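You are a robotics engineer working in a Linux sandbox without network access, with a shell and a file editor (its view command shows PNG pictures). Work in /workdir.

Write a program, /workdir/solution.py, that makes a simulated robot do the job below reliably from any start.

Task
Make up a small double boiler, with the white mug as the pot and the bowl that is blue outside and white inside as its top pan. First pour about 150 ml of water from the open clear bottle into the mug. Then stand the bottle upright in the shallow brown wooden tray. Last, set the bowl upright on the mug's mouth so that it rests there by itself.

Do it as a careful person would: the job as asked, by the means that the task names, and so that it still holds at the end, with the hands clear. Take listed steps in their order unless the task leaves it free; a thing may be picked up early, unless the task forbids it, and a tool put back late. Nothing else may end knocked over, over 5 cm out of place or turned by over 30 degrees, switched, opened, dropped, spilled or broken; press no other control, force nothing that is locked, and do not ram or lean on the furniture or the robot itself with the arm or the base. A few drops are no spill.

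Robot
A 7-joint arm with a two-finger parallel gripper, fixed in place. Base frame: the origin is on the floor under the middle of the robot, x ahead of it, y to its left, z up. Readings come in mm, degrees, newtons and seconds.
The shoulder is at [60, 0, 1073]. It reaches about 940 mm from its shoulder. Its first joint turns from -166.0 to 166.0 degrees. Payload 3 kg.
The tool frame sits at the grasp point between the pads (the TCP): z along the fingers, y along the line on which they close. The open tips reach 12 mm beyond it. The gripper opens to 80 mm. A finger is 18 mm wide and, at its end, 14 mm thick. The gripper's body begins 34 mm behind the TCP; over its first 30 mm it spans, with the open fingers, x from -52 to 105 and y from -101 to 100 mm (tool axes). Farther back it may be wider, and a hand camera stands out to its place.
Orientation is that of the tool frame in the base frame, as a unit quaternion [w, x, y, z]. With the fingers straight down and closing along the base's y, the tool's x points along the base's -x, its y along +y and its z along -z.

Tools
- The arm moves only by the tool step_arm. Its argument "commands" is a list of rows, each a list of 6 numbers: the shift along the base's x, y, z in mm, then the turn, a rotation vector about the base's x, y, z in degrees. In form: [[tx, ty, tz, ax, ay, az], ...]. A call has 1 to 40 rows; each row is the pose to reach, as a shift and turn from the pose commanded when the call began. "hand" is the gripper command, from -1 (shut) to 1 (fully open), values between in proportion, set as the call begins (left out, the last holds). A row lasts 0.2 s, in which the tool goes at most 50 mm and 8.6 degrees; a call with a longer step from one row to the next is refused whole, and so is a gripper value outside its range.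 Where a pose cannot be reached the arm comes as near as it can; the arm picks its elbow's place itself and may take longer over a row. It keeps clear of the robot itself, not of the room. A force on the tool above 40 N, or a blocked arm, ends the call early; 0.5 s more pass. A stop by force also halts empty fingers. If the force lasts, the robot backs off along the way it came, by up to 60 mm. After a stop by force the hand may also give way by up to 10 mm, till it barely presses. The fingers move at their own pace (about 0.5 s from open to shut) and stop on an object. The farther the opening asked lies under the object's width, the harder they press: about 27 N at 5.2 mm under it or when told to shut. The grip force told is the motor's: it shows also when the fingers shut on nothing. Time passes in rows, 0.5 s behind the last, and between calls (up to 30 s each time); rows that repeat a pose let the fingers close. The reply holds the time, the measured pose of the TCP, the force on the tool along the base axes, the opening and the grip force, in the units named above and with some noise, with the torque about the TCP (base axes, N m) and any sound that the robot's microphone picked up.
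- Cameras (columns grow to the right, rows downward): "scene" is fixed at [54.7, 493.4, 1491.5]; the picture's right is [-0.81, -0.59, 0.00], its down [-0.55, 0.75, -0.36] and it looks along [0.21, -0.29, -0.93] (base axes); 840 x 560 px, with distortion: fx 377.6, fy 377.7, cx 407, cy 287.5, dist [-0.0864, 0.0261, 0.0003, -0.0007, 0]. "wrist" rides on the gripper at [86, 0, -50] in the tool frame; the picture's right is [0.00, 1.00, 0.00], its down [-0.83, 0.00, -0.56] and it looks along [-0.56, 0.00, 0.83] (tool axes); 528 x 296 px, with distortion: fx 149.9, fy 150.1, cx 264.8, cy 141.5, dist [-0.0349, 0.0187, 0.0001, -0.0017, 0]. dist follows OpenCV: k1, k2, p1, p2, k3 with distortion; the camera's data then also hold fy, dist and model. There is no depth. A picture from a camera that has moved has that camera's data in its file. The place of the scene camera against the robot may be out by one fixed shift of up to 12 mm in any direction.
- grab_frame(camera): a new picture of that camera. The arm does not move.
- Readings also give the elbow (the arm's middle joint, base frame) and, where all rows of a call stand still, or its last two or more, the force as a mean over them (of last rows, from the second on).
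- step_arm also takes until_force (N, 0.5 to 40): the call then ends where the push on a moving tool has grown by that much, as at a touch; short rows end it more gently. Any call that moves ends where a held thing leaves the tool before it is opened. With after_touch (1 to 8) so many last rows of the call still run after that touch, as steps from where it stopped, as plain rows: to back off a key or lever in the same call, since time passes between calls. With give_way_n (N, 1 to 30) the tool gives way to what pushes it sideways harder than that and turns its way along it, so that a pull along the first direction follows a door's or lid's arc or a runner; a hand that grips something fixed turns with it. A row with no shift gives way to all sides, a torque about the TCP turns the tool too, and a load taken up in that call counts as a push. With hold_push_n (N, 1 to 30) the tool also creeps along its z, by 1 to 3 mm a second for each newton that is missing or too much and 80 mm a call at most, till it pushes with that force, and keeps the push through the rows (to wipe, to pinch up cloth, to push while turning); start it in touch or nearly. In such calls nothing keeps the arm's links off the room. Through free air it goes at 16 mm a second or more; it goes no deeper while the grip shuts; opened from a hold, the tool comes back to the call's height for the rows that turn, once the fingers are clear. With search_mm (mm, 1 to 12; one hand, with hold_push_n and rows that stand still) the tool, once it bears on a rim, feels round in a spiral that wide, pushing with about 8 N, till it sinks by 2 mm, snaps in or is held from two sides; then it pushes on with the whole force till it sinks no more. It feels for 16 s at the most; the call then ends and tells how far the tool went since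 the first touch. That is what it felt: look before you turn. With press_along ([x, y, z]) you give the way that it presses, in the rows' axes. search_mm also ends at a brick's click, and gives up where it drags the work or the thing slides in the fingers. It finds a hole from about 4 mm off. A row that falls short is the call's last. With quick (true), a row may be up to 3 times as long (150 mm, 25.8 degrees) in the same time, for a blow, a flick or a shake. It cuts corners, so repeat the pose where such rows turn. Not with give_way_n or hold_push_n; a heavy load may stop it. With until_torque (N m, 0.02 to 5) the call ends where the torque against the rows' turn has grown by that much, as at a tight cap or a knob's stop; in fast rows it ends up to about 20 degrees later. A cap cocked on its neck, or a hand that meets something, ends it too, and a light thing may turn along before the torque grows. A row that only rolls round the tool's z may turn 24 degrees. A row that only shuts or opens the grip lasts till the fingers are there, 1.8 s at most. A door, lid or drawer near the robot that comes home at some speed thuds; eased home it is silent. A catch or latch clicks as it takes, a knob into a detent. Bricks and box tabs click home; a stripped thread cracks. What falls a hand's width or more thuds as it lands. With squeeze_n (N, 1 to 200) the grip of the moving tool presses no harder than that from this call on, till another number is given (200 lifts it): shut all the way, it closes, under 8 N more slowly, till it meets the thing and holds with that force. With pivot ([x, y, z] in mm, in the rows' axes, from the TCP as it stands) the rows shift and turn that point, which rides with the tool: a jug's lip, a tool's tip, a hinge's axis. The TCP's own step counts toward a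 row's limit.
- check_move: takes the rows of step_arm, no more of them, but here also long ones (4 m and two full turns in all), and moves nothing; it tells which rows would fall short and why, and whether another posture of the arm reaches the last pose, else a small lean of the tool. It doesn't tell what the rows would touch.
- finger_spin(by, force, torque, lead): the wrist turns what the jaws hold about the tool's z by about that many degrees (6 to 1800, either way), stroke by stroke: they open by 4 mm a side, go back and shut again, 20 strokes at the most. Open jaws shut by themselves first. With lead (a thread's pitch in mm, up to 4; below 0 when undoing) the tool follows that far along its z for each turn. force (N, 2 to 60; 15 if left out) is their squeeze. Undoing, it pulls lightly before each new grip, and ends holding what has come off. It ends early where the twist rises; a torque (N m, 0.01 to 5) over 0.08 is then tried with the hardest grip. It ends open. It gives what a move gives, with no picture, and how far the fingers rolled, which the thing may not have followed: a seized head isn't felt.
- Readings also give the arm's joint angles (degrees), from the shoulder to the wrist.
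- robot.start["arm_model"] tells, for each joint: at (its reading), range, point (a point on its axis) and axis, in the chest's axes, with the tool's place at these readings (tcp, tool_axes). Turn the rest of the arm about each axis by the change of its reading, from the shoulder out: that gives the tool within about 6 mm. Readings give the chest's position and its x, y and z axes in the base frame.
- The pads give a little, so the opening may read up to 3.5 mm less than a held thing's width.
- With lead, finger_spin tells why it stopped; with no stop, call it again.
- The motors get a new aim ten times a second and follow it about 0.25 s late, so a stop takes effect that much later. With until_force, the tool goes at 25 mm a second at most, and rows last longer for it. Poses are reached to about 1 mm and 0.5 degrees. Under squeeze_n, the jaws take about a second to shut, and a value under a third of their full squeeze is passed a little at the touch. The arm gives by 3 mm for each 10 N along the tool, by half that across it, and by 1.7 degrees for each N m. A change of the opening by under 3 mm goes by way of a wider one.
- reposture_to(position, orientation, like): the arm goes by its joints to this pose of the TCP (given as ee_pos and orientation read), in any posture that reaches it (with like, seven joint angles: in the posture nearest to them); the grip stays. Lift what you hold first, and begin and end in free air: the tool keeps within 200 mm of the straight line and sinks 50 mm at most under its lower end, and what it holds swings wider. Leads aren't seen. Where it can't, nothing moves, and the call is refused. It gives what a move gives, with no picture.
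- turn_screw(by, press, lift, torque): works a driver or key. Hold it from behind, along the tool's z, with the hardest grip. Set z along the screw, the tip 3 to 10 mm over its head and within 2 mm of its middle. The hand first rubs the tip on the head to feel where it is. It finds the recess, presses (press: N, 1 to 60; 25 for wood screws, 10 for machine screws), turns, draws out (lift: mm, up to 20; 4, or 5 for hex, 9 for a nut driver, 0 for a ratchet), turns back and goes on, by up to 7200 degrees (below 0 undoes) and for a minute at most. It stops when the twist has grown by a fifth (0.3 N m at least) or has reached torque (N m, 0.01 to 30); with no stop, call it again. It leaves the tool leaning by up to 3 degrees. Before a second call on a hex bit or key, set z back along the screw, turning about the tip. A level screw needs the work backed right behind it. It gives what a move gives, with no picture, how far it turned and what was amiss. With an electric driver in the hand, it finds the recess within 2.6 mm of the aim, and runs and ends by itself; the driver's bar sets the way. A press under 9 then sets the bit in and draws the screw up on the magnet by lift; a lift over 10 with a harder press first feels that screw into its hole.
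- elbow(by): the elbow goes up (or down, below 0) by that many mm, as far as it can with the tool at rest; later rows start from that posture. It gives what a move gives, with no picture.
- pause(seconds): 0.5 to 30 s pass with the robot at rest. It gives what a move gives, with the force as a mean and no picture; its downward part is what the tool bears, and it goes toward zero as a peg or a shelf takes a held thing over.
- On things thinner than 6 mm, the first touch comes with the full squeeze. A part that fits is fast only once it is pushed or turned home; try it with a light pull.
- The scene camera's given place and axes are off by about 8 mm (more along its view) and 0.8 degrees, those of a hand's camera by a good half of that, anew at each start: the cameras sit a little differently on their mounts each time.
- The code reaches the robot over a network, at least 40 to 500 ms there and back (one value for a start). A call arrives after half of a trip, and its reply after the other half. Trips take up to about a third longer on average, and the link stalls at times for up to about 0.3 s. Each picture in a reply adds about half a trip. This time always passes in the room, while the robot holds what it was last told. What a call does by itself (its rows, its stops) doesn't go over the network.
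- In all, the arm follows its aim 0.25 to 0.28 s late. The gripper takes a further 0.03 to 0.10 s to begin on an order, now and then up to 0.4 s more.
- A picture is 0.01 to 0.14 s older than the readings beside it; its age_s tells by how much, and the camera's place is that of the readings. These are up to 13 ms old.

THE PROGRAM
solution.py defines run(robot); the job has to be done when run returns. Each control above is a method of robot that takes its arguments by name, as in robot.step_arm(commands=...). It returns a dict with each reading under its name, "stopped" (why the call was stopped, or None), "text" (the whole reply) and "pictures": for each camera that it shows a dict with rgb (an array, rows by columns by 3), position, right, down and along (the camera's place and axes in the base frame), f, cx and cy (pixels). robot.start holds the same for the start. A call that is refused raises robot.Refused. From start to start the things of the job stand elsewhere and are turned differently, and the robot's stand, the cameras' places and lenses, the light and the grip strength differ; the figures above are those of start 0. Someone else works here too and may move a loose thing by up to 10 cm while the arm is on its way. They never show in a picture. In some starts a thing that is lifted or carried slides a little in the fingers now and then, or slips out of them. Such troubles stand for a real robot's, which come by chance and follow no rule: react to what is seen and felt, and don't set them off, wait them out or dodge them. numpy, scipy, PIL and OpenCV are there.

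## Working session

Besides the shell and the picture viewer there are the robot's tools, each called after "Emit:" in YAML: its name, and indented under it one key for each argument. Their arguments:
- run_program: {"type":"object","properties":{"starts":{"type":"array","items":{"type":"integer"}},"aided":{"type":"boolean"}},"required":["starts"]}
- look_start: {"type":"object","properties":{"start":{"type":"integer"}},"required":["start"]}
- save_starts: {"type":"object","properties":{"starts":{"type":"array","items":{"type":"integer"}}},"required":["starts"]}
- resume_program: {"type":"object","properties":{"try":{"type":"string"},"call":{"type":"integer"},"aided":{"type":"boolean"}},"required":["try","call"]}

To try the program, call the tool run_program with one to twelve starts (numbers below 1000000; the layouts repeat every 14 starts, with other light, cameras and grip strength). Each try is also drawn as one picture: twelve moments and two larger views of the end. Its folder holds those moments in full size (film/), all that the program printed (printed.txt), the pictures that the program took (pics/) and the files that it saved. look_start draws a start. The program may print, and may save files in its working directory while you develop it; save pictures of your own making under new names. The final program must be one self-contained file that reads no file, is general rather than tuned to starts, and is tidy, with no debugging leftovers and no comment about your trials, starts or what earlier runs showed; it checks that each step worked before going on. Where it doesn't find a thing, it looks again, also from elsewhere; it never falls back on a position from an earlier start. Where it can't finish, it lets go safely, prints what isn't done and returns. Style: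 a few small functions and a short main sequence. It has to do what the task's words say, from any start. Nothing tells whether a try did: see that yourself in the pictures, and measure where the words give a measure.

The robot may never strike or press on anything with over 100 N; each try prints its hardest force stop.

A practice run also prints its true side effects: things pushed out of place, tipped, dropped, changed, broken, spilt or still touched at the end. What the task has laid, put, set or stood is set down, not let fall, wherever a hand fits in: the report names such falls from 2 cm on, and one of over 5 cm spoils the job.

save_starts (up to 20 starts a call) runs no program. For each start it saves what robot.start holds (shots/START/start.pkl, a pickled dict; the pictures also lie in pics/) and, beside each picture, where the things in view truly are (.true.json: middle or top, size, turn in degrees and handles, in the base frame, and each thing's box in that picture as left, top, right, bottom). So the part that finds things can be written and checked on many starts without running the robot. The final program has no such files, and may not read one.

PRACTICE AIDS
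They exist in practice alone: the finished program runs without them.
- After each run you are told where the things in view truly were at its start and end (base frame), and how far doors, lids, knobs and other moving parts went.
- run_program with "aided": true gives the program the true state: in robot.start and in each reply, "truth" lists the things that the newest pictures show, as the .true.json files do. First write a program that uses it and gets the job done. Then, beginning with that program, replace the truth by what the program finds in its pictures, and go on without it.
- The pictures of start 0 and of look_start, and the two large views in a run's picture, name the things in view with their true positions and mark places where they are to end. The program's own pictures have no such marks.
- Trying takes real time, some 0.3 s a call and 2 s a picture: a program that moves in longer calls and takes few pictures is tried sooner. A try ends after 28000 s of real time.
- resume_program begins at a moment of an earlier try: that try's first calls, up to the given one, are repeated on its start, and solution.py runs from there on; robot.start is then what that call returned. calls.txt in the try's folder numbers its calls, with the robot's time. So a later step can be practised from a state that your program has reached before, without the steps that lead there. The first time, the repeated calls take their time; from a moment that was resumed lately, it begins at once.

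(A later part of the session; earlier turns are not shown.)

```bash
cd /workdir; ls; ls dev runs; wc -l dev/sol.py; cat dev/sol.py
```

```text
dev
pics
runs
shots
solution.py
start0
dev:
aided1.py
cam.py
cols.py
data.py
e1.py
e2.py
e3.py
head.py
kin.py
maps.py
masks.py
maxim.py
mkexp.py
mkexp0.py
mock.py
mock2.py
mont.py
motion.py
mounts.pkl
mounts.py
multi.py
padfit.py
pads.py
shapefit.py
showlog.py
sol.py
sol_v1.py
t1.py
t2.py
t_bowl.py
t_bowl2.py
t_bowl3.py
t_bowl4.py
t_hand.py
t_pour.py
t_scene.py
t_survey.py
t_track.py
t_tray.py
truemount.py
vb.py
vision.py
wrap.py

runs:
002_start0
003_start0
004_start0
005_start1
005_start2
006_start2
007_start2
008_start13
008_start3
008_start5
008_start7
008_start8
008_start9
009_start4
009_start9
010_start9
011_start9
012_start20
012_start21
012_start24
012_start25
012_start26
012_start27
013_start20
734 dev/sol.py
"""Makes up a double boiler: pours water from the bottle into the mug, stands the bottle in the tray
and sets the bowl on the mug.

Units are mm, degrees and N. Poses are 4 x 4 matrices in the base frame; the origin of a thing is the
middle of its foot. Things are found by fitting their outlines to pictures of the wrist camera.
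"""
import cv2
import numpy as np
from numpy.linalg import inv, norm
from scipy.optimize import minimize
from scipy.spatial.transform import Rotation

DESK = 740.0
CRUISE = 1120.0                      # at this height the hand clears everything on the desk
AXIS = np.array([60.0, 0.0, 0.0])    # the arm's first joint turns about the vertical through this point
UP = np.array([0.0, 0.0, 1.0])
RADIUS = dict(bottle=32, mug=39, bowl=75, tray=50)
HEIGHT = dict(bottle=213, mug=95, bowl=68, tray=22)
RING_HEIGHT = 198.7                  # of the yellow ring on the bottle's neck
TRAY_FLOOR = 5.0
TRAY_INSIDE = np.array([136.0, 86.0])
WANTED_ML = 150.0
ML_PER_NEWTON = 102.0


class Trouble(Exception):
    """A step didn't work as planned."""


def require(condition, complaint):
    if not condition:
        raise Trouble(complaint)


# ---------------------------------------------------------------- geometry

def pose(position=(0, 0, 0), rotation=np.eye(3)):
    T = np.eye(4)
    T[:3, :3], T[:3, 3] = rotation, position
    return T


def turn(axis, degrees):
    return Rotation.from_rotvec(np.multiply(axis, degrees), degrees=True).as_matrix()


def toward(degrees):
    return turn(UP, degrees)[:, 0]


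def bearing(T):
    return np.degrees(np.arctan2(T[1, 3] - AXIS[1], T[0, 3] - AXIS[0]))


def lean(T):
    return np.degrees(np.arccos(min(T[2, 2], 1)))


def raised(T, by):
    return pose(by * UP) @ T


def at_cruise(T):
    return raised(T, CRUISE - T[2, 3])


def facing(T, heading):
    """T, turned about its own z till its x points heading degrees left of the way out from the robot."""
    x, y, _ = toward(bearing(T) + heading) @ T[:3, :3]
    return T @ pose(rotation=turn(UP, np.degrees(np.arctan2(y, x))))


def drawn_back(tool, by):
    return tool @ pose(-by * UP)


def moved(T, points):
    return points @ T[:3, :3].T + T[:3, 3]


def gap(A, B):
    """The shift and the turn from pose A to pose B, as a row for step_arm."""
    return np.r_[B[:3, 3] - A[:3, 3], Rotation.from_matrix(B[:3, :3] @ A[:3, :3].T).as_rotvec(degrees=True)]


def apart(A, B):
    return norm(A[:2, 3] - B[:2, 3])


def sweep(A, B, n):
    """n poses from A to B: straight if they lie close, else swinging round the robot."""
    swing = bearing(B) - bearing(A)
    swing *= abs(swing) > 15

    def swung(degrees):
        return pose(AXIS, turn(UP, degrees)) @ pose(-AXIS)
    d = gap(A, swung(-swing) @ B)
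    return [swung(swing * s) @ pose(A[:3, 3] + d[:3] * s, turn(d[3:], s) @ A[:3, :3]) for s in np.arange(1, n + 1) / n]


def lathe(*profile):
    """Points on a body of revolution, from (radius, height) pairs."""
    a = np.linspace(0, 2 * np.pi, 32, endpoint=False)
    return np.vstack([np.c_[r * np.cos(a), r * np.sin(a), z + 0 * a] for r, z in profile])


def box(xs, ys, zs):
    return np.stack(np.meshgrid(xs, ys, zs), -1).reshape(-1, 3).astype(float)


# ---------------------------------------------------------------- seeing

# A shape is a list of convex parts, each with the colour that sets it off.
RING = lathe((14.3, RING_HEIGHT - 1.9), (14.3, RING_HEIGHT + 1.9))
RIM = lathe((74.6, 68.3))
MOUTH = lathe((30, 95))
SHAPES = dict(
    mug=[(lathe((33.5, 0), (38, 10), (40, 95)), "white")],
    bowl=[(lathe((28, 0), (52, 18), (67, 38), (75.5, 67)), "pale"), (RIM, "white")],
    tray=[(box((-74, 74), (-49, 49), (0, 20)), "brown")],
    bottle=[(lathe((29, 0), (32, 60), (32, 105)), "pale"), (lathe((29, 0), (32, 60), (31, 139)), "pale"), (RING, "yellow")])
LEAST_FIT = dict(mug=0.4, bowl=0.4, tray=0.4, bottle=0.25)
HANDLE = [(box((42, 76), (-7, 7), (22, 86)), "white")]
RING_FRONT = [(np.r_[RING[i:i + 5], RING[i + 32:i + 37]], "yellow") for i in (8, 12, 16, 20)]
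COVER = dict(bottle=lathe((34, 0), (34, 140), (18, 185), (18, 215)), bowl=lathe((35, -2), (55, 16), (70, 38), (78, 69)))

# The hand, in the tool frame.
FINGER = np.r_[box((-11, 11), (-3, 15), (13, -12)), box((-11, 11), (14, 35), (-36,))]
PALM = box((-50, 25), (-100, 100), (-33,))
OPEN_TIPS = np.array([[0.8, -44.2, 2.1], [0.8, 44.2, 2.1]])


def colour_maps(rgb):
    """How well each pixel shows each colour, from 0 to 1, judged against the desk's wood; and its lightness."""
    r, g, b = np.log(rgb.astype(np.float32) + 4).transpose(2, 0, 1)
    wood = (abs(r - g - 0.2) < 0.08) & (abs(g - b - 0.33) < 0.15) & (g > 4.5)
    red, warm, light = (x - (np.median(x[wood]) if wood.sum() > 2000 else usual)
                        for x, usual in ((r - g, 0.2), (g - b, 0.3), (g, 5.0)))
    pale = -(red + warm) / 0.35
    maps = dict(pale=pale,
                white=np.minimum.reduce([pale, (warm + 0.6) / 0.2, (light + 1.0) / 0.5]),
                blue=(-red - warm - 0.8) / 0.4,
                brown=np.minimum((red - 0.5 * warm) / 0.1, (0.5 - warm) / 0.2),
                yellow=(warm - 2 * np.maximum(red, -0.03) - 0.05) / 0.4)
    return dict({colour: np.clip(m, 0, 1) for colour, m in maps.items()}, light=3 * light)


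class View:
    """A wrist picture freed of its distortion, as colour maps that are blank where the hand hides the room."""
    MARGIN = 10

    def __init__(self, picture, tool, width, mount):
        self.tool = tool
        self.axes = np.array([picture[k] for k in ("right", "down", "along")])
        self.eye = picture["position"] + mount @ self.axes
        self.focal = np.array([picture["f"], picture["fy"]])
        self.centre = np.array([picture["cx"], picture["cy"]]) + self.MARGIN
        real, ideal = (np.vstack([np.c_[np.diag(self.focal), c], UP]) for c in (self.centre - self.MARGIN, self.centre))
        size = [n + 2 * self.MARGIN for n in picture["rgb"].shape[1::-1]]
        warp = cv2.initUndistortRectifyMap(real, np.array(picture["dist"]), None, ideal, size, cv2.CV_32F)
        self.rgb = cv2.remap(picture["rgb"], *warp, cv2.INTER_LINEAR)
        self.maps = {colour: cv2.remap(m, *warp, cv2.INTER_LINEAR, borderValue=np.nan)
                     for colour, m in colour_maps(picture["rgb"]).items()}
        finger = FINGER + (0, width / 2, 0)
        for part in (PALM, finger, finger * (1, -1, 1)):
            self.blank(moved(tool, part))

    def project(self, points):
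        c = (points - self.eye) @ self.axes.T
        return (self.centre + self.focal * c[..., :2] / np.maximum(c[..., 2:], 5)).astype(np.float32)

    def blank(self, points):
        hull = cv2.convexHull(self.project(points)).round().astype(np.int32)
        hidden = cv2.fillConvexPoly(np.zeros(self.rgb.shape[:2], np.uint8), hull, 1) > 0
        for m in self.maps.values():
            m[hidden] = np.nan

    def sample(self, colour, pixels):
        return cv2.remap(self.maps[colour], pixels.astype(np.float32), None, cv2.INTER_LINEAR, borderValue=np.nan)

    def contrast(self, points, colour):
        """How much more of a colour lies inside the points' outline than outside it, and the share in sight."""
        hull = cv2.convexHull(self.project(points))[:, 0]
        loop = np.r_[hull, hull[:1]] @ (1, 1j)
        arc = np.r_[0, np.cumsum(abs(np.diff(loop)))]
        edge = np.interp(np.arange(-1, 65) / 64 * arc[-1], arc, loop, period=arc[-1])
        outward = np.exp(1j * np.angle(edge[2:] - edge[:-2])) * -1j
        steps = max(cv2.contourArea(hull) / arc[-1], 1.5) ** np.linspace(0, 1, 4)
        probes = edge[1:-1] + outward * np.r_[-steps, steps][:, None]
        values = self.sample(colour, np.dstack([probes.real, probes.imag]))
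        jumps = values[:4] - values[4:]
        if colour == "light":        # an edge counts whichever side is lighter
            jumps = np.minimum(abs(jumps[:2]), 0.6)
        return np.nansum(jumps) / jumps.size, np.isfinite(jumps).mean()


def match(views, shape, T):
    """The mean contrast of a shape at the pose T, and the mean share of it in sight."""
    return np.mean([view.contrast(moved(T, points), colour) for view in views for points, colour in shape], 0)


def fit(views, shape, T):
    contrast, in_sight = match(views, shape, T)
    return contrast / (in_sight + 0.2)


def refine(views, shape, T, free):
    """Improve a pose by shifts along (0 to 2) and turns about (3 to 5) its own axes."""
    def varied(x):
        d = np.eye(6)[:, free] @ x
        return T @ pose(d[:3], turn(d[3:], 1))
    x = np.zeros(len(free))
    for step in (4, -2):
        options = dict(initial_simplex=x + step * np.eye(len(x) + 1)[:, 1:], xatol=0.1, fatol=1e-4)
        x = minimize(lambda x: -match(views, shape, varied(x))[0], x, method="Nelder-Mead", options=options).x
    return varied(x)


def search(views, name, around, reach, others):
    """The pose of a thing within reach of the pose around, level with it and beside the others; or None."""
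    shape, steps = SHAPES[name], np.arange(-reach, reach + 1, 10.0)
    places = box(steps, steps, [0])
    places = places[norm(places, axis=1) <= reach] + around[:3, 3]
    for other, T in others.items():
        places = places[norm(places[:, :2] - T[:2, 3], axis=1) > RADIUS[other] + 15]
    points, colour = shape[0]
    middle = points.mean(0)
    inside, outside = (middle + (points[::4] - middle) * scale for scale in (0.6, (1.7, 1.7, 1)))
    rough = sum(sign * np.nan_to_num(view.sample(colour, view.project(places[:, None] + probes)), nan=0.5).mean(1)
                for view in views for probes, sign in ((inside, 1), (outside, -1)))
    yaws, free = (range(0, 180, 15), [0, 1, 5]) if name == "tray" else ([0], [0, 1])
    poses = [pose(place, around[:3, :3] @ turn(UP, yaw)) for place in places[np.argsort(-rough)[:200]] for yaw in yaws]
    starts = []
    for T in sorted(poses, key=lambda T: -fit(views, shape, T)):
        if len(starts) < 4 and all(apart(T, S) > 25 for S in starts):
            starts.append(T)
    best = max((refine(views, shape, T, free) for T in starts), key=lambda T: fit(views, shape, T))
    if name == "mug":
        turned = [best @ pose(rotation=turn(UP, yaw)) for yaw in range(0, 360, 10)]
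        best = max(turned, key=lambda T: match(views, HANDLE, T)[0])
    return best if fit(views, shape, best) > LEAST_FIT[name] else None


def fit_bowl(views, guess):
    """The bowl's pose near a guess, with its tilt."""
    shape, free = SHAPES["bowl"] + [(RIM, "light")], [0, 1, 2, 3, 4]
    by_colour = refine(views, SHAPES["bowl"], guess, free)
    return max((refine(views, shape, T, free) for T in (guess, by_colour)), key=lambda T: match(views, shape, T)[0])


def camera_shift(views):
    """How far the camera sits off its given place, from where the dark tips of the open fingers show."""
    view = views[0]
    tips = moved(view.tool, OPEN_TIPS)
    given = view.project(tips)
    (left, top), (right, bottom) = (given + [(-40, -35), (40, 35)]).astype(int)
    light = cv2.GaussianBlur(np.max([v.rgb.max(2) for v in views], 0), (0, 0), 0.7)
    dark = np.uint8(light < 0.5 * np.median(light[top:bottom, left:right]))
    _, _, stats, blobs = cv2.connectedComponentsWithStats(cv2.morphologyEx(dark, cv2.MORPH_OPEN, np.ones((7, 7))))
    blobs = blobs[(stats[:, 4] > 300) & (stats[:, 4] < 2500)]
    require(len(blobs) >= 2, "the finger tips don't show")
    seen = np.array([blobs[norm(blobs - pixel, axis=1).argmin()] for pixel in given])
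    require(norm(seen - given, axis=1).max() < 45 and abs(seen[0, 1] - seen[1, 1]) < 5, "the finger tips don't show")
    rays = np.c_[(seen - view.centre) / view.focal, [1, 1]]
    depth = norm(tips[0] - tips[1]) / norm(rays[0] - rays[1])
    return ((tips - view.eye) @ view.axes.T - rays * depth).mean(0)


# ---------------------------------------------------------------- planning

# Balls (x, y, z, radius) that fill the hand, in the tool frame, and the things, in their own frames.
HAND_BALLS = np.array([(x, y, -47, 13) for x in (-9, 9) for y in (-89, -60, 60, 89)]
                      + [(0, y, -78, 31) for y in (-72, -36, 0, 36, 72)]
                      + [(-36, 0, -60, 24), (90, 0, -57, 24), (0, -62, -128, 30), (0, -47, 0, 13), (0, 47, 0, 13)]
                      + [(0, 0, z, 50) for z in (-135, -185, -235)], float)
BALLS = dict(bottle=np.array([(0, 0, z, r) for z, r in ((33, 33), (65, 33), (95, 33), (125, 33), (160, 24), (198, 16))]),
             bowl=np.array([(*(50 * toward(a) + 50 * UP), 30) for a in range(0, 360, 45)] + [(0, 0, 30, 30)]))


class Planner:
    """Plays routes through on the arm's model."""

    def __init__(self, start):
        model, chest = start["arm_model"], np.array(start["chest position"])
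        self.zero, (self.low, self.high) = np.array(model["at"]), np.array(model["range"]).T
        self.points, self.axes = model["point"] + chest, np.array(model["axis"])
        self.tool = pose(model["tcp"] + chest, np.array(model["tool_axes"]).T)

    def forward(self, q):
        """The joints' points and axes and the tool's pose for each row of joint angles."""
        T, points, axes = np.tile(np.eye(4), (len(q), 1, 1)), [], []
        for i, (point, axis) in enumerate(zip(self.points, self.axes)):
            points.append(T[:, :3, :3] @ point + T[:, :3, 3])
            axes.append(T[:, :3, :3] @ axis)
            T[:, :3, :3] = T[:, :3, :3] @ turn(axis, q[:, i:i + 1] - self.zero[i])
            T[:, :3, 3] = points[-1] - T[:, :3, :3] @ point
        return np.stack(points, 1), np.stack(axes, 1), T @ self.tool

    def follow(self, q, goals):
        """Move the joints toward the goals by least motion, as the arm does; gives them and the miss."""
        for _ in range(5):
            points, axes, T = self.forward(q)
            twist = Rotation.from_matrix(goals[:, :3, :3] @ T[:, :3, :3].swapaxes(1, 2)).as_rotvec()
            error = np.c_[(goals - T)[:, :3, 3] / 300, twist]
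            Jt = np.concatenate([np.cross(axes, T[:, None, :3, 3] - points) / 300, axes], 2)
            step = (Jt @ np.linalg.solve(Jt.swapaxes(1, 2) @ Jt + 1e-3 * np.eye(6), error[..., None]))[..., 0]
            q = np.clip(q + np.degrees(step / np.maximum(1, 3 * abs(step).max(1, keepdims=True))), self.low, self.high)
< truncated lines 387-498 >
...f self.held:
            balls = np.r_[balls, np.c_[moved(self.grasp, BALLS[self.held][:, :3]), BALLS[self.held][:, 3]]]
        routes = [route(option) for option in options]
        costs = self.planner.costs(self.reading["joint angles"], self.tool, routes, balls, np.array(obstacles))
        require(np.isfinite(costs.min()), "no free way was found")
        return options[costs.argmin()]

    def approach(self, name, options, route, looks, passing=()):
        """Take the best route toward a thing up to its last look, and start over if the thing has been moved.
        looks are indices into the route. Gives the option taken."""
        for _ in range(4):
            option, reached = self.plan(options, route, passing), 0
            way = route(option)
            for index in looks:
                self.move(*route(option)[reached:index + 1], pace=0.5 if reached else 1)
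                view, reached = self.look(), index + 1
                self.check_grasp(view)
                shift = self.spot(name, view)
                if shift is None or shift > 20:
                    self.move(*way[index::-1])
                    require(shift is not None, f"the {name} isn't where it was")
                    break
            else:
                return option
        raise Trouble(f"the {name} keeps moving")

    def take(self, name, T, widths):
        """Shut the fingers on the thing that stands at T."""
        self.set_fingers(0)
        require(widths[0] < self.reading["width"] < widths[1], f"the fingers missed the {name}")
        self.held, self.grasp, self.picked_at = name, inv(self.tool) @ T, (self.tool, T)

    def check_grasp(self, view):
        """Follow how the held thing has slid in the fingers, and blank it out of the view."""
        if self.held == "bottle":
            self.grasp = bottle_in_hand(self, view)
        elif self.held == "bowl":
            seen = fit_bowl([view], view.tool @ self.grasp)
            require(fit([view], SHAPES["bowl"], seen) > 0.15, "the bowl doesn't show in the hand")
            self.grasp = inv(view.tool) @ seen
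        if self.held:
            view.blank(moved(view.tool @ self.grasp, COVER[self.held]))

    def release(self):
        """Open gently and draw the hand back."""
        self.set_fingers(self.reading["width"] + 7)
        self.set_fingers(48 if self.held == "bowl" else 80)
        self.held = None
        self.move(drawn_back(self.tool, 75), pace=0.4)

    def put_back(self):
        """Lower the held thing onto the place that it was taken from."""
        def route(heading):
            down = self.holding_at(facing(self.things[self.held], heading))
            back = drawn_back(down, 75)
            return [at_cruise(self.tool), at_cruise(down), raised(down, 15), raised(back, 15), at_cruise(back)]
        down = self.picked_at[0]
        if apart(self.tool, down) > 20:
            up, over, down, *_ = route(self.plan(range(0, 360, 15), route, passing=["tray", "mug"]))
            self.move(up, over, pace=0.6)
        self.move(raised(down, -25), pace=0.12, touch=2)

    def let_go(self):
        """Set down what the hand still holds, and bring the hand clear."""
        self.weigh(1)
        if self.held and self.reading["width"] > 1.5:
            self.put_back()
        if self.held or self.tool[2, 3] < CRUISE - 20:
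            self.release()
            self.move(at_cruise(self.tool))


def survey(worker):
    """Sweep over the desk, calibrate the camera and find the things; a second, wider sweep if need be."""
    worker.set_fingers(80)
    missing = list(SHAPES)
    for azimuths, radius, height in ((range(0, 101, 25), 480, 1160), (range(140, -50, -30), 400, 1220)):
        views = []
        for azimuth in azimuths:
            worker.overlook(azimuth, radius, height)
            views.append(worker.look())
        shift = camera_shift(views)
        worker.mount = worker.mount + shift
        for view in views:
            view.eye = view.eye + shift @ view.axes
        worker.things = {}
        for name in SHAPES:
            found = search(views, name, pose(AXIS + DESK * UP), 980, worker.others(name))
            if found is not None:
                worker.things[name] = found
        missing = [name for name in SHAPES if name not in worker.things]
        if not missing:
            return
    raise Trouble(f"the {missing[0]} wasn't found")


def look_over(worker, name):
    """Look at a thing from above, and survey the desk again if it isn't there."""
    for _ in range(2):
        if name in worker.things:
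            T = worker.things[name]
            worker.overlook(bearing(T), np.clip(apart(T, pose(AXIS)) - 120, 400, 620), CRUISE + 20)
            view = worker.look()
            if worker.spot(name, view) is not None:
                return view
        survey(worker)
    raise Trouble(f"the {name} wasn't found")


# ---------------------------------------------------------------- the bottle

def ring_in_hand(view, grasp):
    """Where the held bottle's yellow ring is in the tool frame."""
    starts = [view.tool @ grasp @ pose(shift) for shift in box(range(-12, 13, 3), [0], range(-30, 9, 2))]
    best = refine([view], RING_FRONT, max(starts, key=lambda T: match([view], RING_FRONT, T)[0]), [0, 1, 2])
    require(fit([view], RING_FRONT, best) > 0.22, "the bottle has slipped in the hand")
    return moved(inv(view.tool) @ best, RING_HEIGHT * UP) * (1, 0, 1)      # the fingers keep it centred


def bottle_in_hand(worker, view):
    """The bottle's pose in the tool frame: it slides along its length and pivots just above the pads."""
    require(worker.reading["width"] > 50, "the bottle has slipped in the hand")
    first = inv(worker.picked_at[0]) @ worker.picked_at[1]
    ahead, _, above = moved(inv(first), ring_in_hand(view, first)) - RING_HEIGHT * UP
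    lever = RING_HEIGHT + above - inv(first)[2, 3] - 15
    tilt = turn([0, 1, 0], np.degrees(ahead / lever))
    return first @ pose([ahead, 0, RING_HEIGHT + above], tilt) @ pose(-RING_HEIGHT * UP)


def pick_bottle(worker):
    """Take the bottle from the side, at the height that keeps its ring in the camera's sight."""
    for name in ("mug", "bottle"):
        view = look_over(worker, name)
    height = np.clip(RING_HEIGHT - 1 - moved(inv(view.tool), view.eye)[0], 104, 120)
    side_grip = pose([-4, 0, height], turn([0, 1, 0], 4) @ np.array([[0, 0, 1], [0, -1, 0], [1, 0, 0]]))

    def route(heading):
        grip = facing(worker.things["bottle"], heading) @ side_grip
        hover = raised(drawn_back(grip, 125), 60)
        return [at_cruise(drawn_back(grip, 75)), hover, drawn_back(grip, 75), grip, raised(grip, 130)]
    heading = worker.approach("bottle", range(-100, 101, 10), route, looks=[1, 2], passing=["bottle"])
    *_, grip, lifted = route(heading)
    require(not worker.move(grip, pace=0.15, touch=4), "the fingers met something beside the bottle")
    worker.take("bottle", facing(worker.things["bottle"], heading), widths=(52, 68))
    ring = moved(worker.tool, ring_in_hand(worker.look(), worker.grasp))
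    stood = pose(ring - RING_HEIGHT * UP, worker.picked_at[1][:3, :3])
    worker.grasp, worker.picked_at = inv(worker.tool) @ stood, (worker.tool, stood)
    worker.move(lifted, pace=0.5)
    worker.check_grasp(worker.look())


def tilted_over(T, heading, aside, tilt):
    """The bottle's pose as it tilts toward the thing at T; its lip comes down to the mug's mouth on the way."""
    upright = facing(T, heading)
    way = upright[:3, :3] @ toward(aside)
    stages = [0, 40, 45, 60, 72, 85]
    lip = (T[:3, 3] - way * np.interp(tilt, stages, [70, 35, 26, 12, 12, 12])
           + UP * np.interp(tilt, stages, [350, 310, 225, 178, 146, 125]))
    return pose(lip, turn(np.cross(UP, way), tilt)) @ pose(-13 * way - HEIGHT["bottle"] * UP, upright[:3, :3])


def mouth_shows(view, mug):
    """Whether no desk shows where the mug's mouth should be."""
    return np.mean(view.sample("pale", view.project(moved(mug, MOUTH))[None]) < 0.5) < 0.1


def pour_water(worker):
    """Tilt the bottle over the mug bit by bit till it has become lighter by the water wanted."""
    pick_bottle(worker)
    if worker.full_weight is None:
        worker.full_weight = worker.weigh(20)

    def poured(seconds):
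        return (worker.full_weight - worker.weigh(seconds)) * ML_PER_NEWTON

    def at(option, *tilts):
        return [worker.holding_at(tilted_over(worker.things["mug"], *option, tilt)) for tilt in tilts]
    options = [(heading, aside) for heading in range(-120, 136, 15) for aside in (-55, 55)]
    option = worker.approach("mug", options, lambda o: at(o, 0, 40, 45, 60, 72, 88, 45, 0), looks=[1, 2])
    try:
        for tilt in (60, 72):
            worker.move(*at(option, tilt), pace=0.4)
            view = worker.look()
            worker.check_grasp(view)
            require(mouth_shows(view, worker.things["mug"]), "the mug isn't under the bottle")
        tilt, amount = 76, poured(6)
        while amount < WANTED_ML - 8:        # the rest runs out as the bottle is weighed and tilted back
            tilt += np.clip((WANTED_ML - 20 - amount) / 40, 0.3, 2)
            require(tilt < 105, "the bottle gives no more water")
            worker.move(*at(option, tilt), pace=0.17)
            amount = poured(6)
    finally:
        now = lean(worker.tool @ worker.grasp)
        worker.move(*at(option, *[t for t in (72, 60, 45, 40) if t < now], 0), pace=0.7)
    worker.check_grasp(worker.look())
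    amount = poured(15)
    require(amount > WANTED_ML - 25, "too little water was poured")
    print(f"Poured {amount:.0f} ml.")


def stand_bottle(worker):
    """Set the bottle down in the middle of the tray and see that it stands there."""
    if not worker.held:
        look_over(worker, "tray")
        pick_bottle(worker)

    def route(option):
        tray = worker.things["tray"]
        down = worker.holding_at(raised(facing(tray, option[0]), TRAY_FLOOR))
        peek = worker.holding_at(tilted_over(tray, *option, 40))
        return [peek, raised(down, 130), raised(down, 30), down, drawn_back(down, 75), at_cruise(drawn_back(down, 75))]
    options = [(heading, aside) for heading in range(-100, 101, 10) for aside in (-70, 70)]
    option = worker.approach("tray", options, route, looks=[0], passing=["tray"])
    worker.move(*route(option)[1:3], pace=0.7)
    worker.check_grasp(worker.look())
    _, _, above, down, *_ = route(option)
    worker.move(above)
    touched = worker.move(raised(down, -12), pace=0.06, touch=2)
    require(touched and abs(worker.tool[2, 3] - down[2, 3]) < 8, "the bottle didn't meet the tray's floor")
    worker.things["bottle"] = raised(worker.things["tray"], TRAY_FLOOR)
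    worker.release()
    stands = worker.spot("bottle", worker.look()) is not None
    worker.move(at_cruise(worker.tool))
    look_over(worker, "tray")
    offset = moved(inv(worker.things["tray"]), worker.things["bottle"][:3, 3])[:2]
    require(stands and all(abs(offset) < TRAY_INSIDE / 2 - 24), "the bottle doesn't stand in the tray")


# ---------------------------------------------------------------- the bowl

def rim_grip(side, hand):
    """The tool's pose on the bowl's rim, in the bowl's frame, with either finger (hand is 1 or -1) inside."""
    rotation = turn([0, 1, 0], 20) @ np.array([[0, hand, 0], [hand, 0, 0], [0, 0, -1]])
    return pose(rotation=turn(UP, side)) @ pose([76, 0, HEIGHT["bowl"]] + 15 * rotation[:, 2], rotation)


def pick_bowl(worker):
    """Pinch the bowl's rim on the side toward the robot, and lift it."""
    if worker.things["bowl"][2, 3] < DESK + 50:      # else it hides the mug
        look_over(worker, "mug")
    look_over(worker, "bowl")
    worker.set_fingers(48)

    def route(option):
        grip = facing(worker.things["bowl"], 0) @ rim_grip(*option)
        near = drawn_back(grip, 60)
        return [at_cruise(near), raised(near, 100), near, grip, raised(grip, 140)]
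    options = [(side, hand) for side in range(75, 286, 15) for hand in (1, -1)]
    option = worker.approach("bowl", options, route, looks=[1, 2], passing=["bowl"])
    *_, grip, lifted = route(option)
    require(not worker.move(grip, pace=0.15, touch=4), "the fingers met something beside the bowl's rim")
    worker.take("bowl", facing(worker.things["bowl"], option[0]), widths=(1.5, 18))
    worker.move(lifted, pace=0.5)
    require(worker.weigh(2) > 2, "the bowl didn't come along")
    worker.check_grasp(worker.look())


def settle(worker):
    """Feel the held bowl's foot into the mug's mouth: down while it hangs free, else away from where it bears."""
    weight, step, heights = worker.weigh(3), -0.8 * UP, []
    for _ in range(45):
        force, moment = worker.nudge(step)
        support, step = force[2] + weight, -0.8 * UP
        if support > 3:
            heights.append(worker.tool[2, 3])
            bears_at = np.cross(UP, moment) / support
            sunk = heights[0] - heights[-1] > 1.2
            if norm(bears_at) < 16 and (sunk or len(heights) > 7):
                break
            step = -0.8 * bears_at / norm(bears_at)
    require(heights, "the bowl didn't meet the mug")


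def seat_bowl(worker):
    """Set the bowl level in the mug's mouth and see that it rests there."""
    pick_bowl(worker)

    def route(side):
        seat = worker.holding_at(raised(facing(worker.things["mug"], side), HEIGHT["mug"]))
        return [raised(seat, 60), raised(seat, 30), raised(seat, 4), drawn_back(seat, 75), raised(drawn_back(seat, 75), 100)]
    side = worker.approach("mug", range(0, 360, 15), route, looks=[0, 1], passing=["mug"])
    require(not worker.move(route(side)[2], pace=0.1, touch=2), "the bowl met something above the mug")
    settle(worker)
    worker.things["bowl"] = worker.tool @ worker.grasp
    worker.release()
    worker.move(raised(worker.tool, 100))
    view = worker.look()
    bowl = worker.things["bowl"] = fit_bowl([view], worker.things["bowl"])
    off = norm(bowl[:3, 3] - raised(worker.things["mug"], HEIGHT["mug"])[:3, 3])
    require(fit([view], SHAPES["bowl"], bowl) > 0.25 and off < 12 and lean(bowl) < 6, "the bowl doesn't sit level on the mug")
    worker.move(at_cruise(worker.tool))


# ---------------------------------------------------------------- the job

def attempt(worker, step):
    """Do a step; after a mishap, let go safely and try again."""
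    for _ in range(5):
        try:
            return step(worker)
        except (Trouble, worker.robot.Refused) as mishap:
            print(f"{step.__name__}: {mishap}")
            worker.let_go()
    raise Trouble("too many mishaps")


def run(robot):
    worker = Worker(robot)
    to_do = [survey, pour_water, stand_bottle, seat_bowl]
    try:
        while to_do:
            attempt(worker, to_do[0])
            to_do.pop(0)
        print("The double boiler is made up.")
    except (Trouble, robot.Refused) as mishap:
        print(f"Stopped: {mishap}. Not done: {', '.join(step.__name__ for step in to_do)}.")
```

```bash
cd /workdir/dev; cat wrap.py; cat e3.py; cat mkexp0.py mkexp.py
```

```text
# ======== development wrapper
import pickle, traceback
np.set_printoptions(precision=1, suppress=True, linewidth=200)
LOG=[]; TRUTH={}
def _truth(tr):
    for t in tr or []:
        k={'water bottle':'bottle','mug':'mug','bowl':'bowl','piece tray':'tray'}.get(t['name'])
        if k: TRUTH[k]=t
def _true_foot(k):
    t=TRUTH[k]; p=np.array(t.get('centre',t.get('top'))[:2])
    return p-17.8*toward(t['yaw'])[:2] if k=='mug' else p
def _look(self):
    g=self.robot.grab_frame(camera='wrist'); _truth(g.get('truth'))
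    tag='/'.join(f.name for f in traceback.extract_stack()[-4:-1])
    LOG.append(dict(tag=tag,pic=g['pictures']['wrist'],cam='wrist',tool=self.tool,width=self.reading['width'],truth=dict(TRUTH),L={k:np.r_[_true_foot(k),740] for k in TRUTH},mount=self.mount,held=self.held,grasp=self.grasp,things=dict(self.things),time=self.reading['time']))
    return View(g['pictures']['wrist'],self.tool,self.reading['width'],self.mount)
Worker.look=_look
_search=search
def search(views,name,around,reach,others):
    T=_search(views,name,around,reach,others)
    print(f'  [{len(LOG)-1}] {name}',None if T is None else f'{T[:3,3]} yaw {np.degrees(np.arctan2(T[1,0],T[0,0])):.0f} fit {fit(views,SHAPES[name],T):.2f}'+(f' err {T[:2,3]-_true_foot(name)}' if name in TRUTH else ''))
    return T
_costs=Planner.costs
def _c(self,*a):
    c=_costs(self,*a); print('  plan cost',round(c.min()),'of',np.isfinite(c).sum()) if np.isfinite(c.min()) else print('  plan NONE',a[0]); return c
Planner.costs=_c
_plan=Worker.plan
def _p(self,*a,**k):
    o=_plan(self,*a,**k); print('  option',o,'t',self.reading['time']); return o
Worker.plan=_p
_cg=Worker.check_grasp
def _g(self,view):
    _cg(self,view)
    if self.held:
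        T=view.tool@self.grasp; c=moved(T,UP*HEIGHT[self.held]/2); t=TRUTH.get(self.held)
        print(f'  [{len(LOG)-1}] in hand',moved(inv(view.tool),c),f'lean {lean(T):.1f} width',self.reading['width'],*(('err',c-t['centre'],'true',t['tilt']) if t else ()))
Worker.check_grasp=_g
_w=Worker.weigh
def _wg(self,s):
    w=_w(self,s); print(f'  weigh {s} {w:.2f}', f'{(self.full_weight-w)*102:.0f} ml at {lean(self.tool@self.grasp):.1f}' if self.held=='bottle' and self.full_weight else ''); return w
Worker.weigh=_wg
_ms=mouth_shows
def mouth_shows(view,mug):
    x=view.sample('pale',view.project(moved(mug,MOUTH))[None]); print(f'  mouth wood {np.mean(x<0.5):.2f} min {np.nanmin(np.r_[x[0],9]):.2f} seen {np.isfinite(x).mean():.2f}'); return _ms(view,mug)
_n=Worker.nudge
def _nu(self,shift):
    f,m=_n(self,shift); print('    nudge',shift,self.tool[:3,3],f,(np.cross(UP,m)[:2]/(f[2]+3.2)).round() if f[2]>-1 else '',*(['w',self.reading['width']] if f[2]>-1 else [])); return f,m
Worker.nudge=_nu
_fb=fit_bowl
def fit_bowl(views,guess):
    T=_fb(views,guess); print(f'      bowl fit {fit(views,SHAPES["bowl"],T):.2f} foot {T[:3,3]} lean {lean(T):.1f}'); return T
_run=run
def run(robot):
    _truth(robot.start.get('truth'))
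    try: _run(robot)
    except Exception: traceback.print_exc(file=__import__('sys').stdout)
    finally:
        print('FINAL',{k:(t.get('centre'),t.get('tilt')) for k,t in TRUTH.items()}); pickle.dump(LOG,open('log.pkl','wb')); print(' '*1500)
import builtins
QUIET=[False]
def print(*a,**k):
    if not QUIET[0]: builtins.print(*a,**k)
say=builtins.print
def grip_of(side,hand,lean_,depth):
    rotation = turn([0, 1, 0], lean_) @ np.array([[0, hand, 0], [hand, 0, 0], [0, 0, -1]])
    r=np.interp(depth,[0,15,25],[73.5,70.9,67.5])
    return pose(rotation=turn(UP, side)) @ pose([r, 0, HEIGHT["bowl"]-depth*0.94], rotation)
def rep(w,tag,guess=None):
    v=w.look(); t=TRUTH['bowl']; g=fit_bowl([v],v.tool@w.grasp if guess is None else guess)
    out=(w.tool-g)[:3,3]*(1,1,0); out/=norm(out); n=np.degrees([g[:3,2]@out,g[:3,2]@np.cross(UP,out)])
    say(f"   {tag:8s} true {np.array(t['centre'])-(*_true_foot('mug'),867)} tilt {t['tilt']:2d} | seen n(out,side) {n} inhand {moved(inv(v.tool)@g,34*UP)} w {w.reading['width']} ff {w.reading['finger_force']} toolz {w.tool[2,3]:.1f}")
    if w.held: w.grasp=inv(v.tool)@g
    return g
def feel(w,weight):
    step, heights = -0.8 * UP, []
    for i in range(40):
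        force, moment = w.nudge(step)
        support, step = force[2] + weight, -0.8 * UP
        if support > 3:
            heights.append(w.tool[2, 3])
            bears_at = np.cross(UP, moment) / support
            sunk = heights[0] - heights[-1] > 1.2
            if norm(bears_at) < 16 and (sunk or len(heights) > 7): break
            step = -0.8 * bears_at / norm(bears_at)
    say('   feel n',i,'heights',np.array(heights)-heights[0],'F',force)
def experiment(w):
    QUIET[0]=True
    survey(w); look_over(w,'mug'); look_over(w,'bowl'); w.set_fingers(48)
    bowl=w.things['bowl']
    for k,(lean_,depth) in enumerate(VARIANTS):
        say('variant',lean_,depth)
        try:
            def route(o):
                grip=facing(bowl,0)@grip_of(*o,lean_,depth); near=drawn_back(grip,60)
                return [raised(near,100),near,grip,raised(grip,140 if bowl[2,3]<790 else 35)]
            if k==0 or bowl[2,3]<790: o=w.plan([(s,h) for s in range(105,256,15) for h in (1,-1)],route,['bowl'])
            else: o=(side,o[1])
            r=route(o)
            if k==0: w.move(*r[:2])
            else: w.move(r[1])
            w.move(r[2],pace=0.3,touch=6)
            w.take('bowl',facing(bowl,o[0]),(1,25)); rep(w,'shut')
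            w.move(r[3],pace=0.5); rep(w,'lifted')
            def route2(side):
                seat = w.holding_at(raised(facing(w.things["mug"], side), HEIGHT["mug"]))
                return [raised(seat, 45), raised(seat, 20), raised(seat, 4), drawn_back(seat, 75)]
            side=w.plan(range(60,301,15),route2,['mug']) if k==0 else o[0]+(15 if k%2 else -15)
            w.move(*route2(side)[(k>0):2]); rep(w,'over')
            w.move(route2(side)[2],pace=0.1,touch=2); weight=w.weigh(2)
            for rnd in range(3):
                feel(w,weight); g=rep(w,'felt')
                if lean(g)<2.5: break
                ax=np.cross(g[:3,2],UP); lev=pose(moved(g,24*UP)-24*UP,turn(ax/norm(ax),lean(g))@g[:3,:3])
                w.move(w.holding_at(raised(lev,0.5)),pace=0.1); rep(w,'levelled')
            g=w.tool@w.grasp; w.set_fingers(w.reading['width']+7); w.set_fingers(48); w.held=None; g=rep(w,'open',g)
            w.move(drawn_back(w.tool,60),pace=0.4); bowl=w.things['bowl']=rep(w,'back',g)
        except Trouble as e:
            say('   trouble',e); w.let_go(); look_over(w,'bowl'); bowl=w.things['bowl']; w.set_fingers(48)
VARIANTS=[(20,15),(20,15),(12,15),(12,15),(20,22),(20,22),(28,22),(28,22),(12,8),(12,8),(20,27),(30,27)]
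import sys
src=open('sol.py').read()+open('wrap.py').read()+open(sys.argv[1]).read()+'''
def _run(robot): experiment(Worker(robot))
'''
open('../solution.py','w').write(src)
# usage: python mkexp.py RUN LOGINDEX expfile  -> builds ../solution.py that resumes with the logged state
import pickle,sys,numpy as np
run,i,exp=sys.argv[1],int(sys.argv[2]),sys.argv[3]
L=pickle.load(open(f'../runs/{run}/log.pkl','rb')); e=L[i]; nxt=L[min(i+1,len(L)-1)]
st=int(run.split('start')[1])%14
s=pickle.load(open(f'../shots/{st}/start.pkl','rb'))
state=dict(mount=e['mount'].tolist(),held=e['held'],grasp=nxt['grasp'].tolist() if nxt['grasp'] is not None else None,things={k:v.tolist() for k,v in nxt['things'].items()},
 model={k:np.array(v).tolist() for k,v in s['arm_model'].items()},chest=list(s['chest position']))
src=open('sol.py').read()+open('wrap.py').read()+f'''
STATE={state!r}
def resumed(robot):
    robot.start=dict(robot.start,arm_model=STATE['model']); robot.start.setdefault('chest position',STATE['chest'])
    w=Worker(robot); w.mount=np.array(STATE['mount']); w.held=STATE['held']; w.grasp=np.array(STATE['grasp']); w.things={{k:np.array(v) for k,v in STATE['things'].items()}}
    w.reading=robot.pause(seconds=0.5)
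    return w
'''+open(exp).read()+'''
def _run(robot): experiment(resumed(robot))
'''
open('../solution.py','w').write(src)
```

```bash
cd /workdir/dev; sed -n 305,432p sol.py
```

```text
            Jt = np.concatenate([np.cross(axes, T[:, None, :3, 3] - points) / 300, axes], 2)
            step = (Jt @ np.linalg.solve(Jt.swapaxes(1, 2) @ Jt + 1e-3 * np.eye(6), error[..., None]))[..., 0]
            q = np.clip(q + np.degrees(step / np.maximum(1, 3 * abs(step).max(1, keepdims=True))), self.low, self.high)
        return q, 300 * norm(error, axis=1)

    def room(self, q, balls, obstacles):
        """How far the forearm and the tool's balls keep from each upright cylinder (x, y, radius, top)."""
        points, axes, T = self.forward(q)
        wrist, forearm, side = points[:, 4], axes[:, 4], axes[:, 5]
        links = [wrist, wrist + 80 * side, wrist + 70 * side - 100 * forearm, wrist - 210 * forearm, points[:, 3]]
        centres = np.hstack([np.stack(links, 1), balls[:, :3] @ T[:, :3, :3].swapaxes(1, 2) + T[:, None, :3, 3]])
        beside = norm(centres[:, :, None, :2] - obstacles[:, :2], axis=3) - obstacles[:, 2]
        above = centres[:, :, None, 2] - obstacles[:, 3]
        radii = np.r_[58, 55, 42, 62, 90, balls[:, 3]]
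        return (np.hypot(np.maximum(beside, 0), np.maximum(above, 0)) - radii[:, None]).min(1)

    def costs(self, joints, tool, routes, balls, obstacles):
        """Each route's cost from tight passes, joint limits and travel; infinite where it can't be taken."""
        q = np.tile(joints, (len(routes), 1))
        paths = np.array([[T for A, B in zip([tool] + route, route) for T in sweep(A, B, 6)] for route in routes])
        travel, miss, slack, room = 0, 0, np.inf, np.inf
        for goals in paths.swapaxes(0, 1):
            before, (q, error) = q, self.follow(q, goals)
            travel += abs(q - before).max(1)
            miss = np.maximum(miss, error)
            slack = np.minimum(slack, np.c_[q - self.low, self.high - q, q[:, 3] - 22].min(1))
            room = np.minimum(room, self.room(q, balls, obstacles))
        cost = (np.maximum(40 - room, 0) ** 2).sum(1) + np.maximum(25 - slack, 0) ** 2 + 100 * miss + 0.2 * travel
        return np.where((miss < 4) & (slack > 1) & (room.min(1) > 0), cost, np.inf)


# ---------------------------------------------------------------- the robot at its desk

class Worker:
    """The robot, with what it knows of the things and what it holds."""

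    def __init__(self, robot):
        self.robot, self.reading, self.planner = robot, robot.start, Planner(robot.start)
        self.mount = np.zeros(3)     # the camera's shift, in its own axes
        self.things = {}             # their poses as last seen standing
        self.held = None
        self.grasp = None            # the held thing's pose in the tool frame
        self.picked_at = None        # the tool's pose and the held thing's as the fingers shut
        self.full_weight = None      # the bottle's, before any pouring

    @property
    def tool(self):
        return pose(self.reading["ee_pos"], Rotation.from_quat(np.roll(self.reading["orientation"], -1)).as_matrix())

    def holding_at(self, T):
        """The tool pose that puts the held thing at T."""
        return T @ inv(self.grasp)

    def move(self, *goals, pace=1.0, touch=None):
        """Go through the goals. With touch (N), end where the tool meets something and tell whether it did."""
        path = []
        for A, B in zip((self.tool,) + goals, goals):
            steps = [gap(P, Q) for P, Q in zip([A] + sweep(A, B, 8), sweep(A, B, 8))]
            path += sweep(A, B, int(8 * max(max(norm(d[:3]) / 35, norm(d[3:]) / 6) for d in steps) / pace) + 1)
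        path += path[-1:]
        for i in range(0, len(path), 40):
            rows = [gap(self.tool, T).tolist() for T in path[i:i + 40]]
            self.reading = self.robot.step_arm(commands=rows, **({"until_force": touch} if touch else {}))
            if touch and "as much as was asked" in (self.reading["stopped"] or ""):
                return True
            require(not self.reading["stopped"], self.reading["stopped"])
            miss = gap(self.tool, path[i:i + 40][-1])
            require(norm(miss[:3]) < 15 and norm(miss[3:]) < 4, "the arm fell short of a pose")
        return False

    def nudge(self, shift):
        """Make a small step and feel the force and, about the held thing's foot, the moment (N mm)."""
        self.reading = self.robot.step_arm(commands=[[*shift.tolist(), 0, 0, 0]] * 4)
        require(not self.reading["stopped"], self.reading["stopped"])
        force, foot = np.array(self.reading["mean force"]), self.tool[:3, :3] @ self.grasp[:3, 3]
        return force, 1000 * np.array(self.reading["moment"]) - np.cross(foot, force)

    def set_fingers(self, opening):
        self.reading = self.robot.step_arm(commands=[[0] * 6] * 5, hand=min(opening / 40 - 1, 1))

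    def weigh(self, seconds):
        self.reading = self.robot.pause(seconds=seconds)
        return -self.reading["mean force"][2]

    def look(self):
        return View(self.robot.grab_frame(camera="wrist")["pictures"]["wrist"], self.tool, self.reading["width"], self.mount)

    def overlook(self, azimuth, radius, height):
        """Bring the hand, fingers down and elbow up, to a place over the desk."""
        rotation = turn(UP, azimuth) @ turn([0, 1, 0], 187)
        self.reading = self.robot.reposture_to(position=(AXIS + radius * toward(azimuth) + height * UP).tolist(),
                                               orientation=np.roll(Rotation.from_matrix(rotation).as_quat(), 1).tolist(),
                                               like=[azimuth, -10, 0, 115, 0, 80, 0])

    def others(self, name):
        beneath = dict(bottle="tray", tray="bottle", bowl="mug", mug=None)[name]
        return {k: T for k, T in self.things.items() if k not in (name, beneath, self.held)}

    def spot(self, name, view):
        """Find a thing anew near where it was last seen; gives how far it has shifted, or None."""
        before = self.things[name]
        found = search([view], name, before, 130, self.others(name))
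        if found is not None:
            self.things[name] = found
            return apart(before, found)

    def plan(self, options, route, passing=()):
        """The option with the best route; the things in passing are no obstacles."""
        obstacles = [(0, 0, np.inf, DESK)]
        for name, T in self.things.items():
            if name != self.held and name not in passing:
                obstacles.append((*T[:2, 3], 88 if name == "tray" else RADIUS[name], T[2, 3] + HEIGHT[name]))
                obstacles += [(*moved(T, 58 * toward(0))[:2], 20, DESK + 88)] * (name == "mug")
        balls = HAND_BALLS
        if self.held:
            balls = np.r_[balls, np.c_[moved(self.grasp, BALLS[self.held][:, :3]), BALLS[self.held][:, 3]]]
        routes = [route(option) for option in options]
        costs = self.planner.costs(self.reading["joint angles"], self.tool, routes, balls, np.array(obstacles))
        require(np.isfinite(costs.min()), "no free way was found")
        return options[costs.argmin()]

    def approach(self, name, options, route, looks, passing=()):
        """Take the best route toward a thing up to its last look, and start over if the thing has been moved.
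        looks are indices into the route. Gives the option taken."""
        for _ in range(4):
            option, reached = self.plan(options, route, passing), 0
            way = route(option)
            for index in looks:
```

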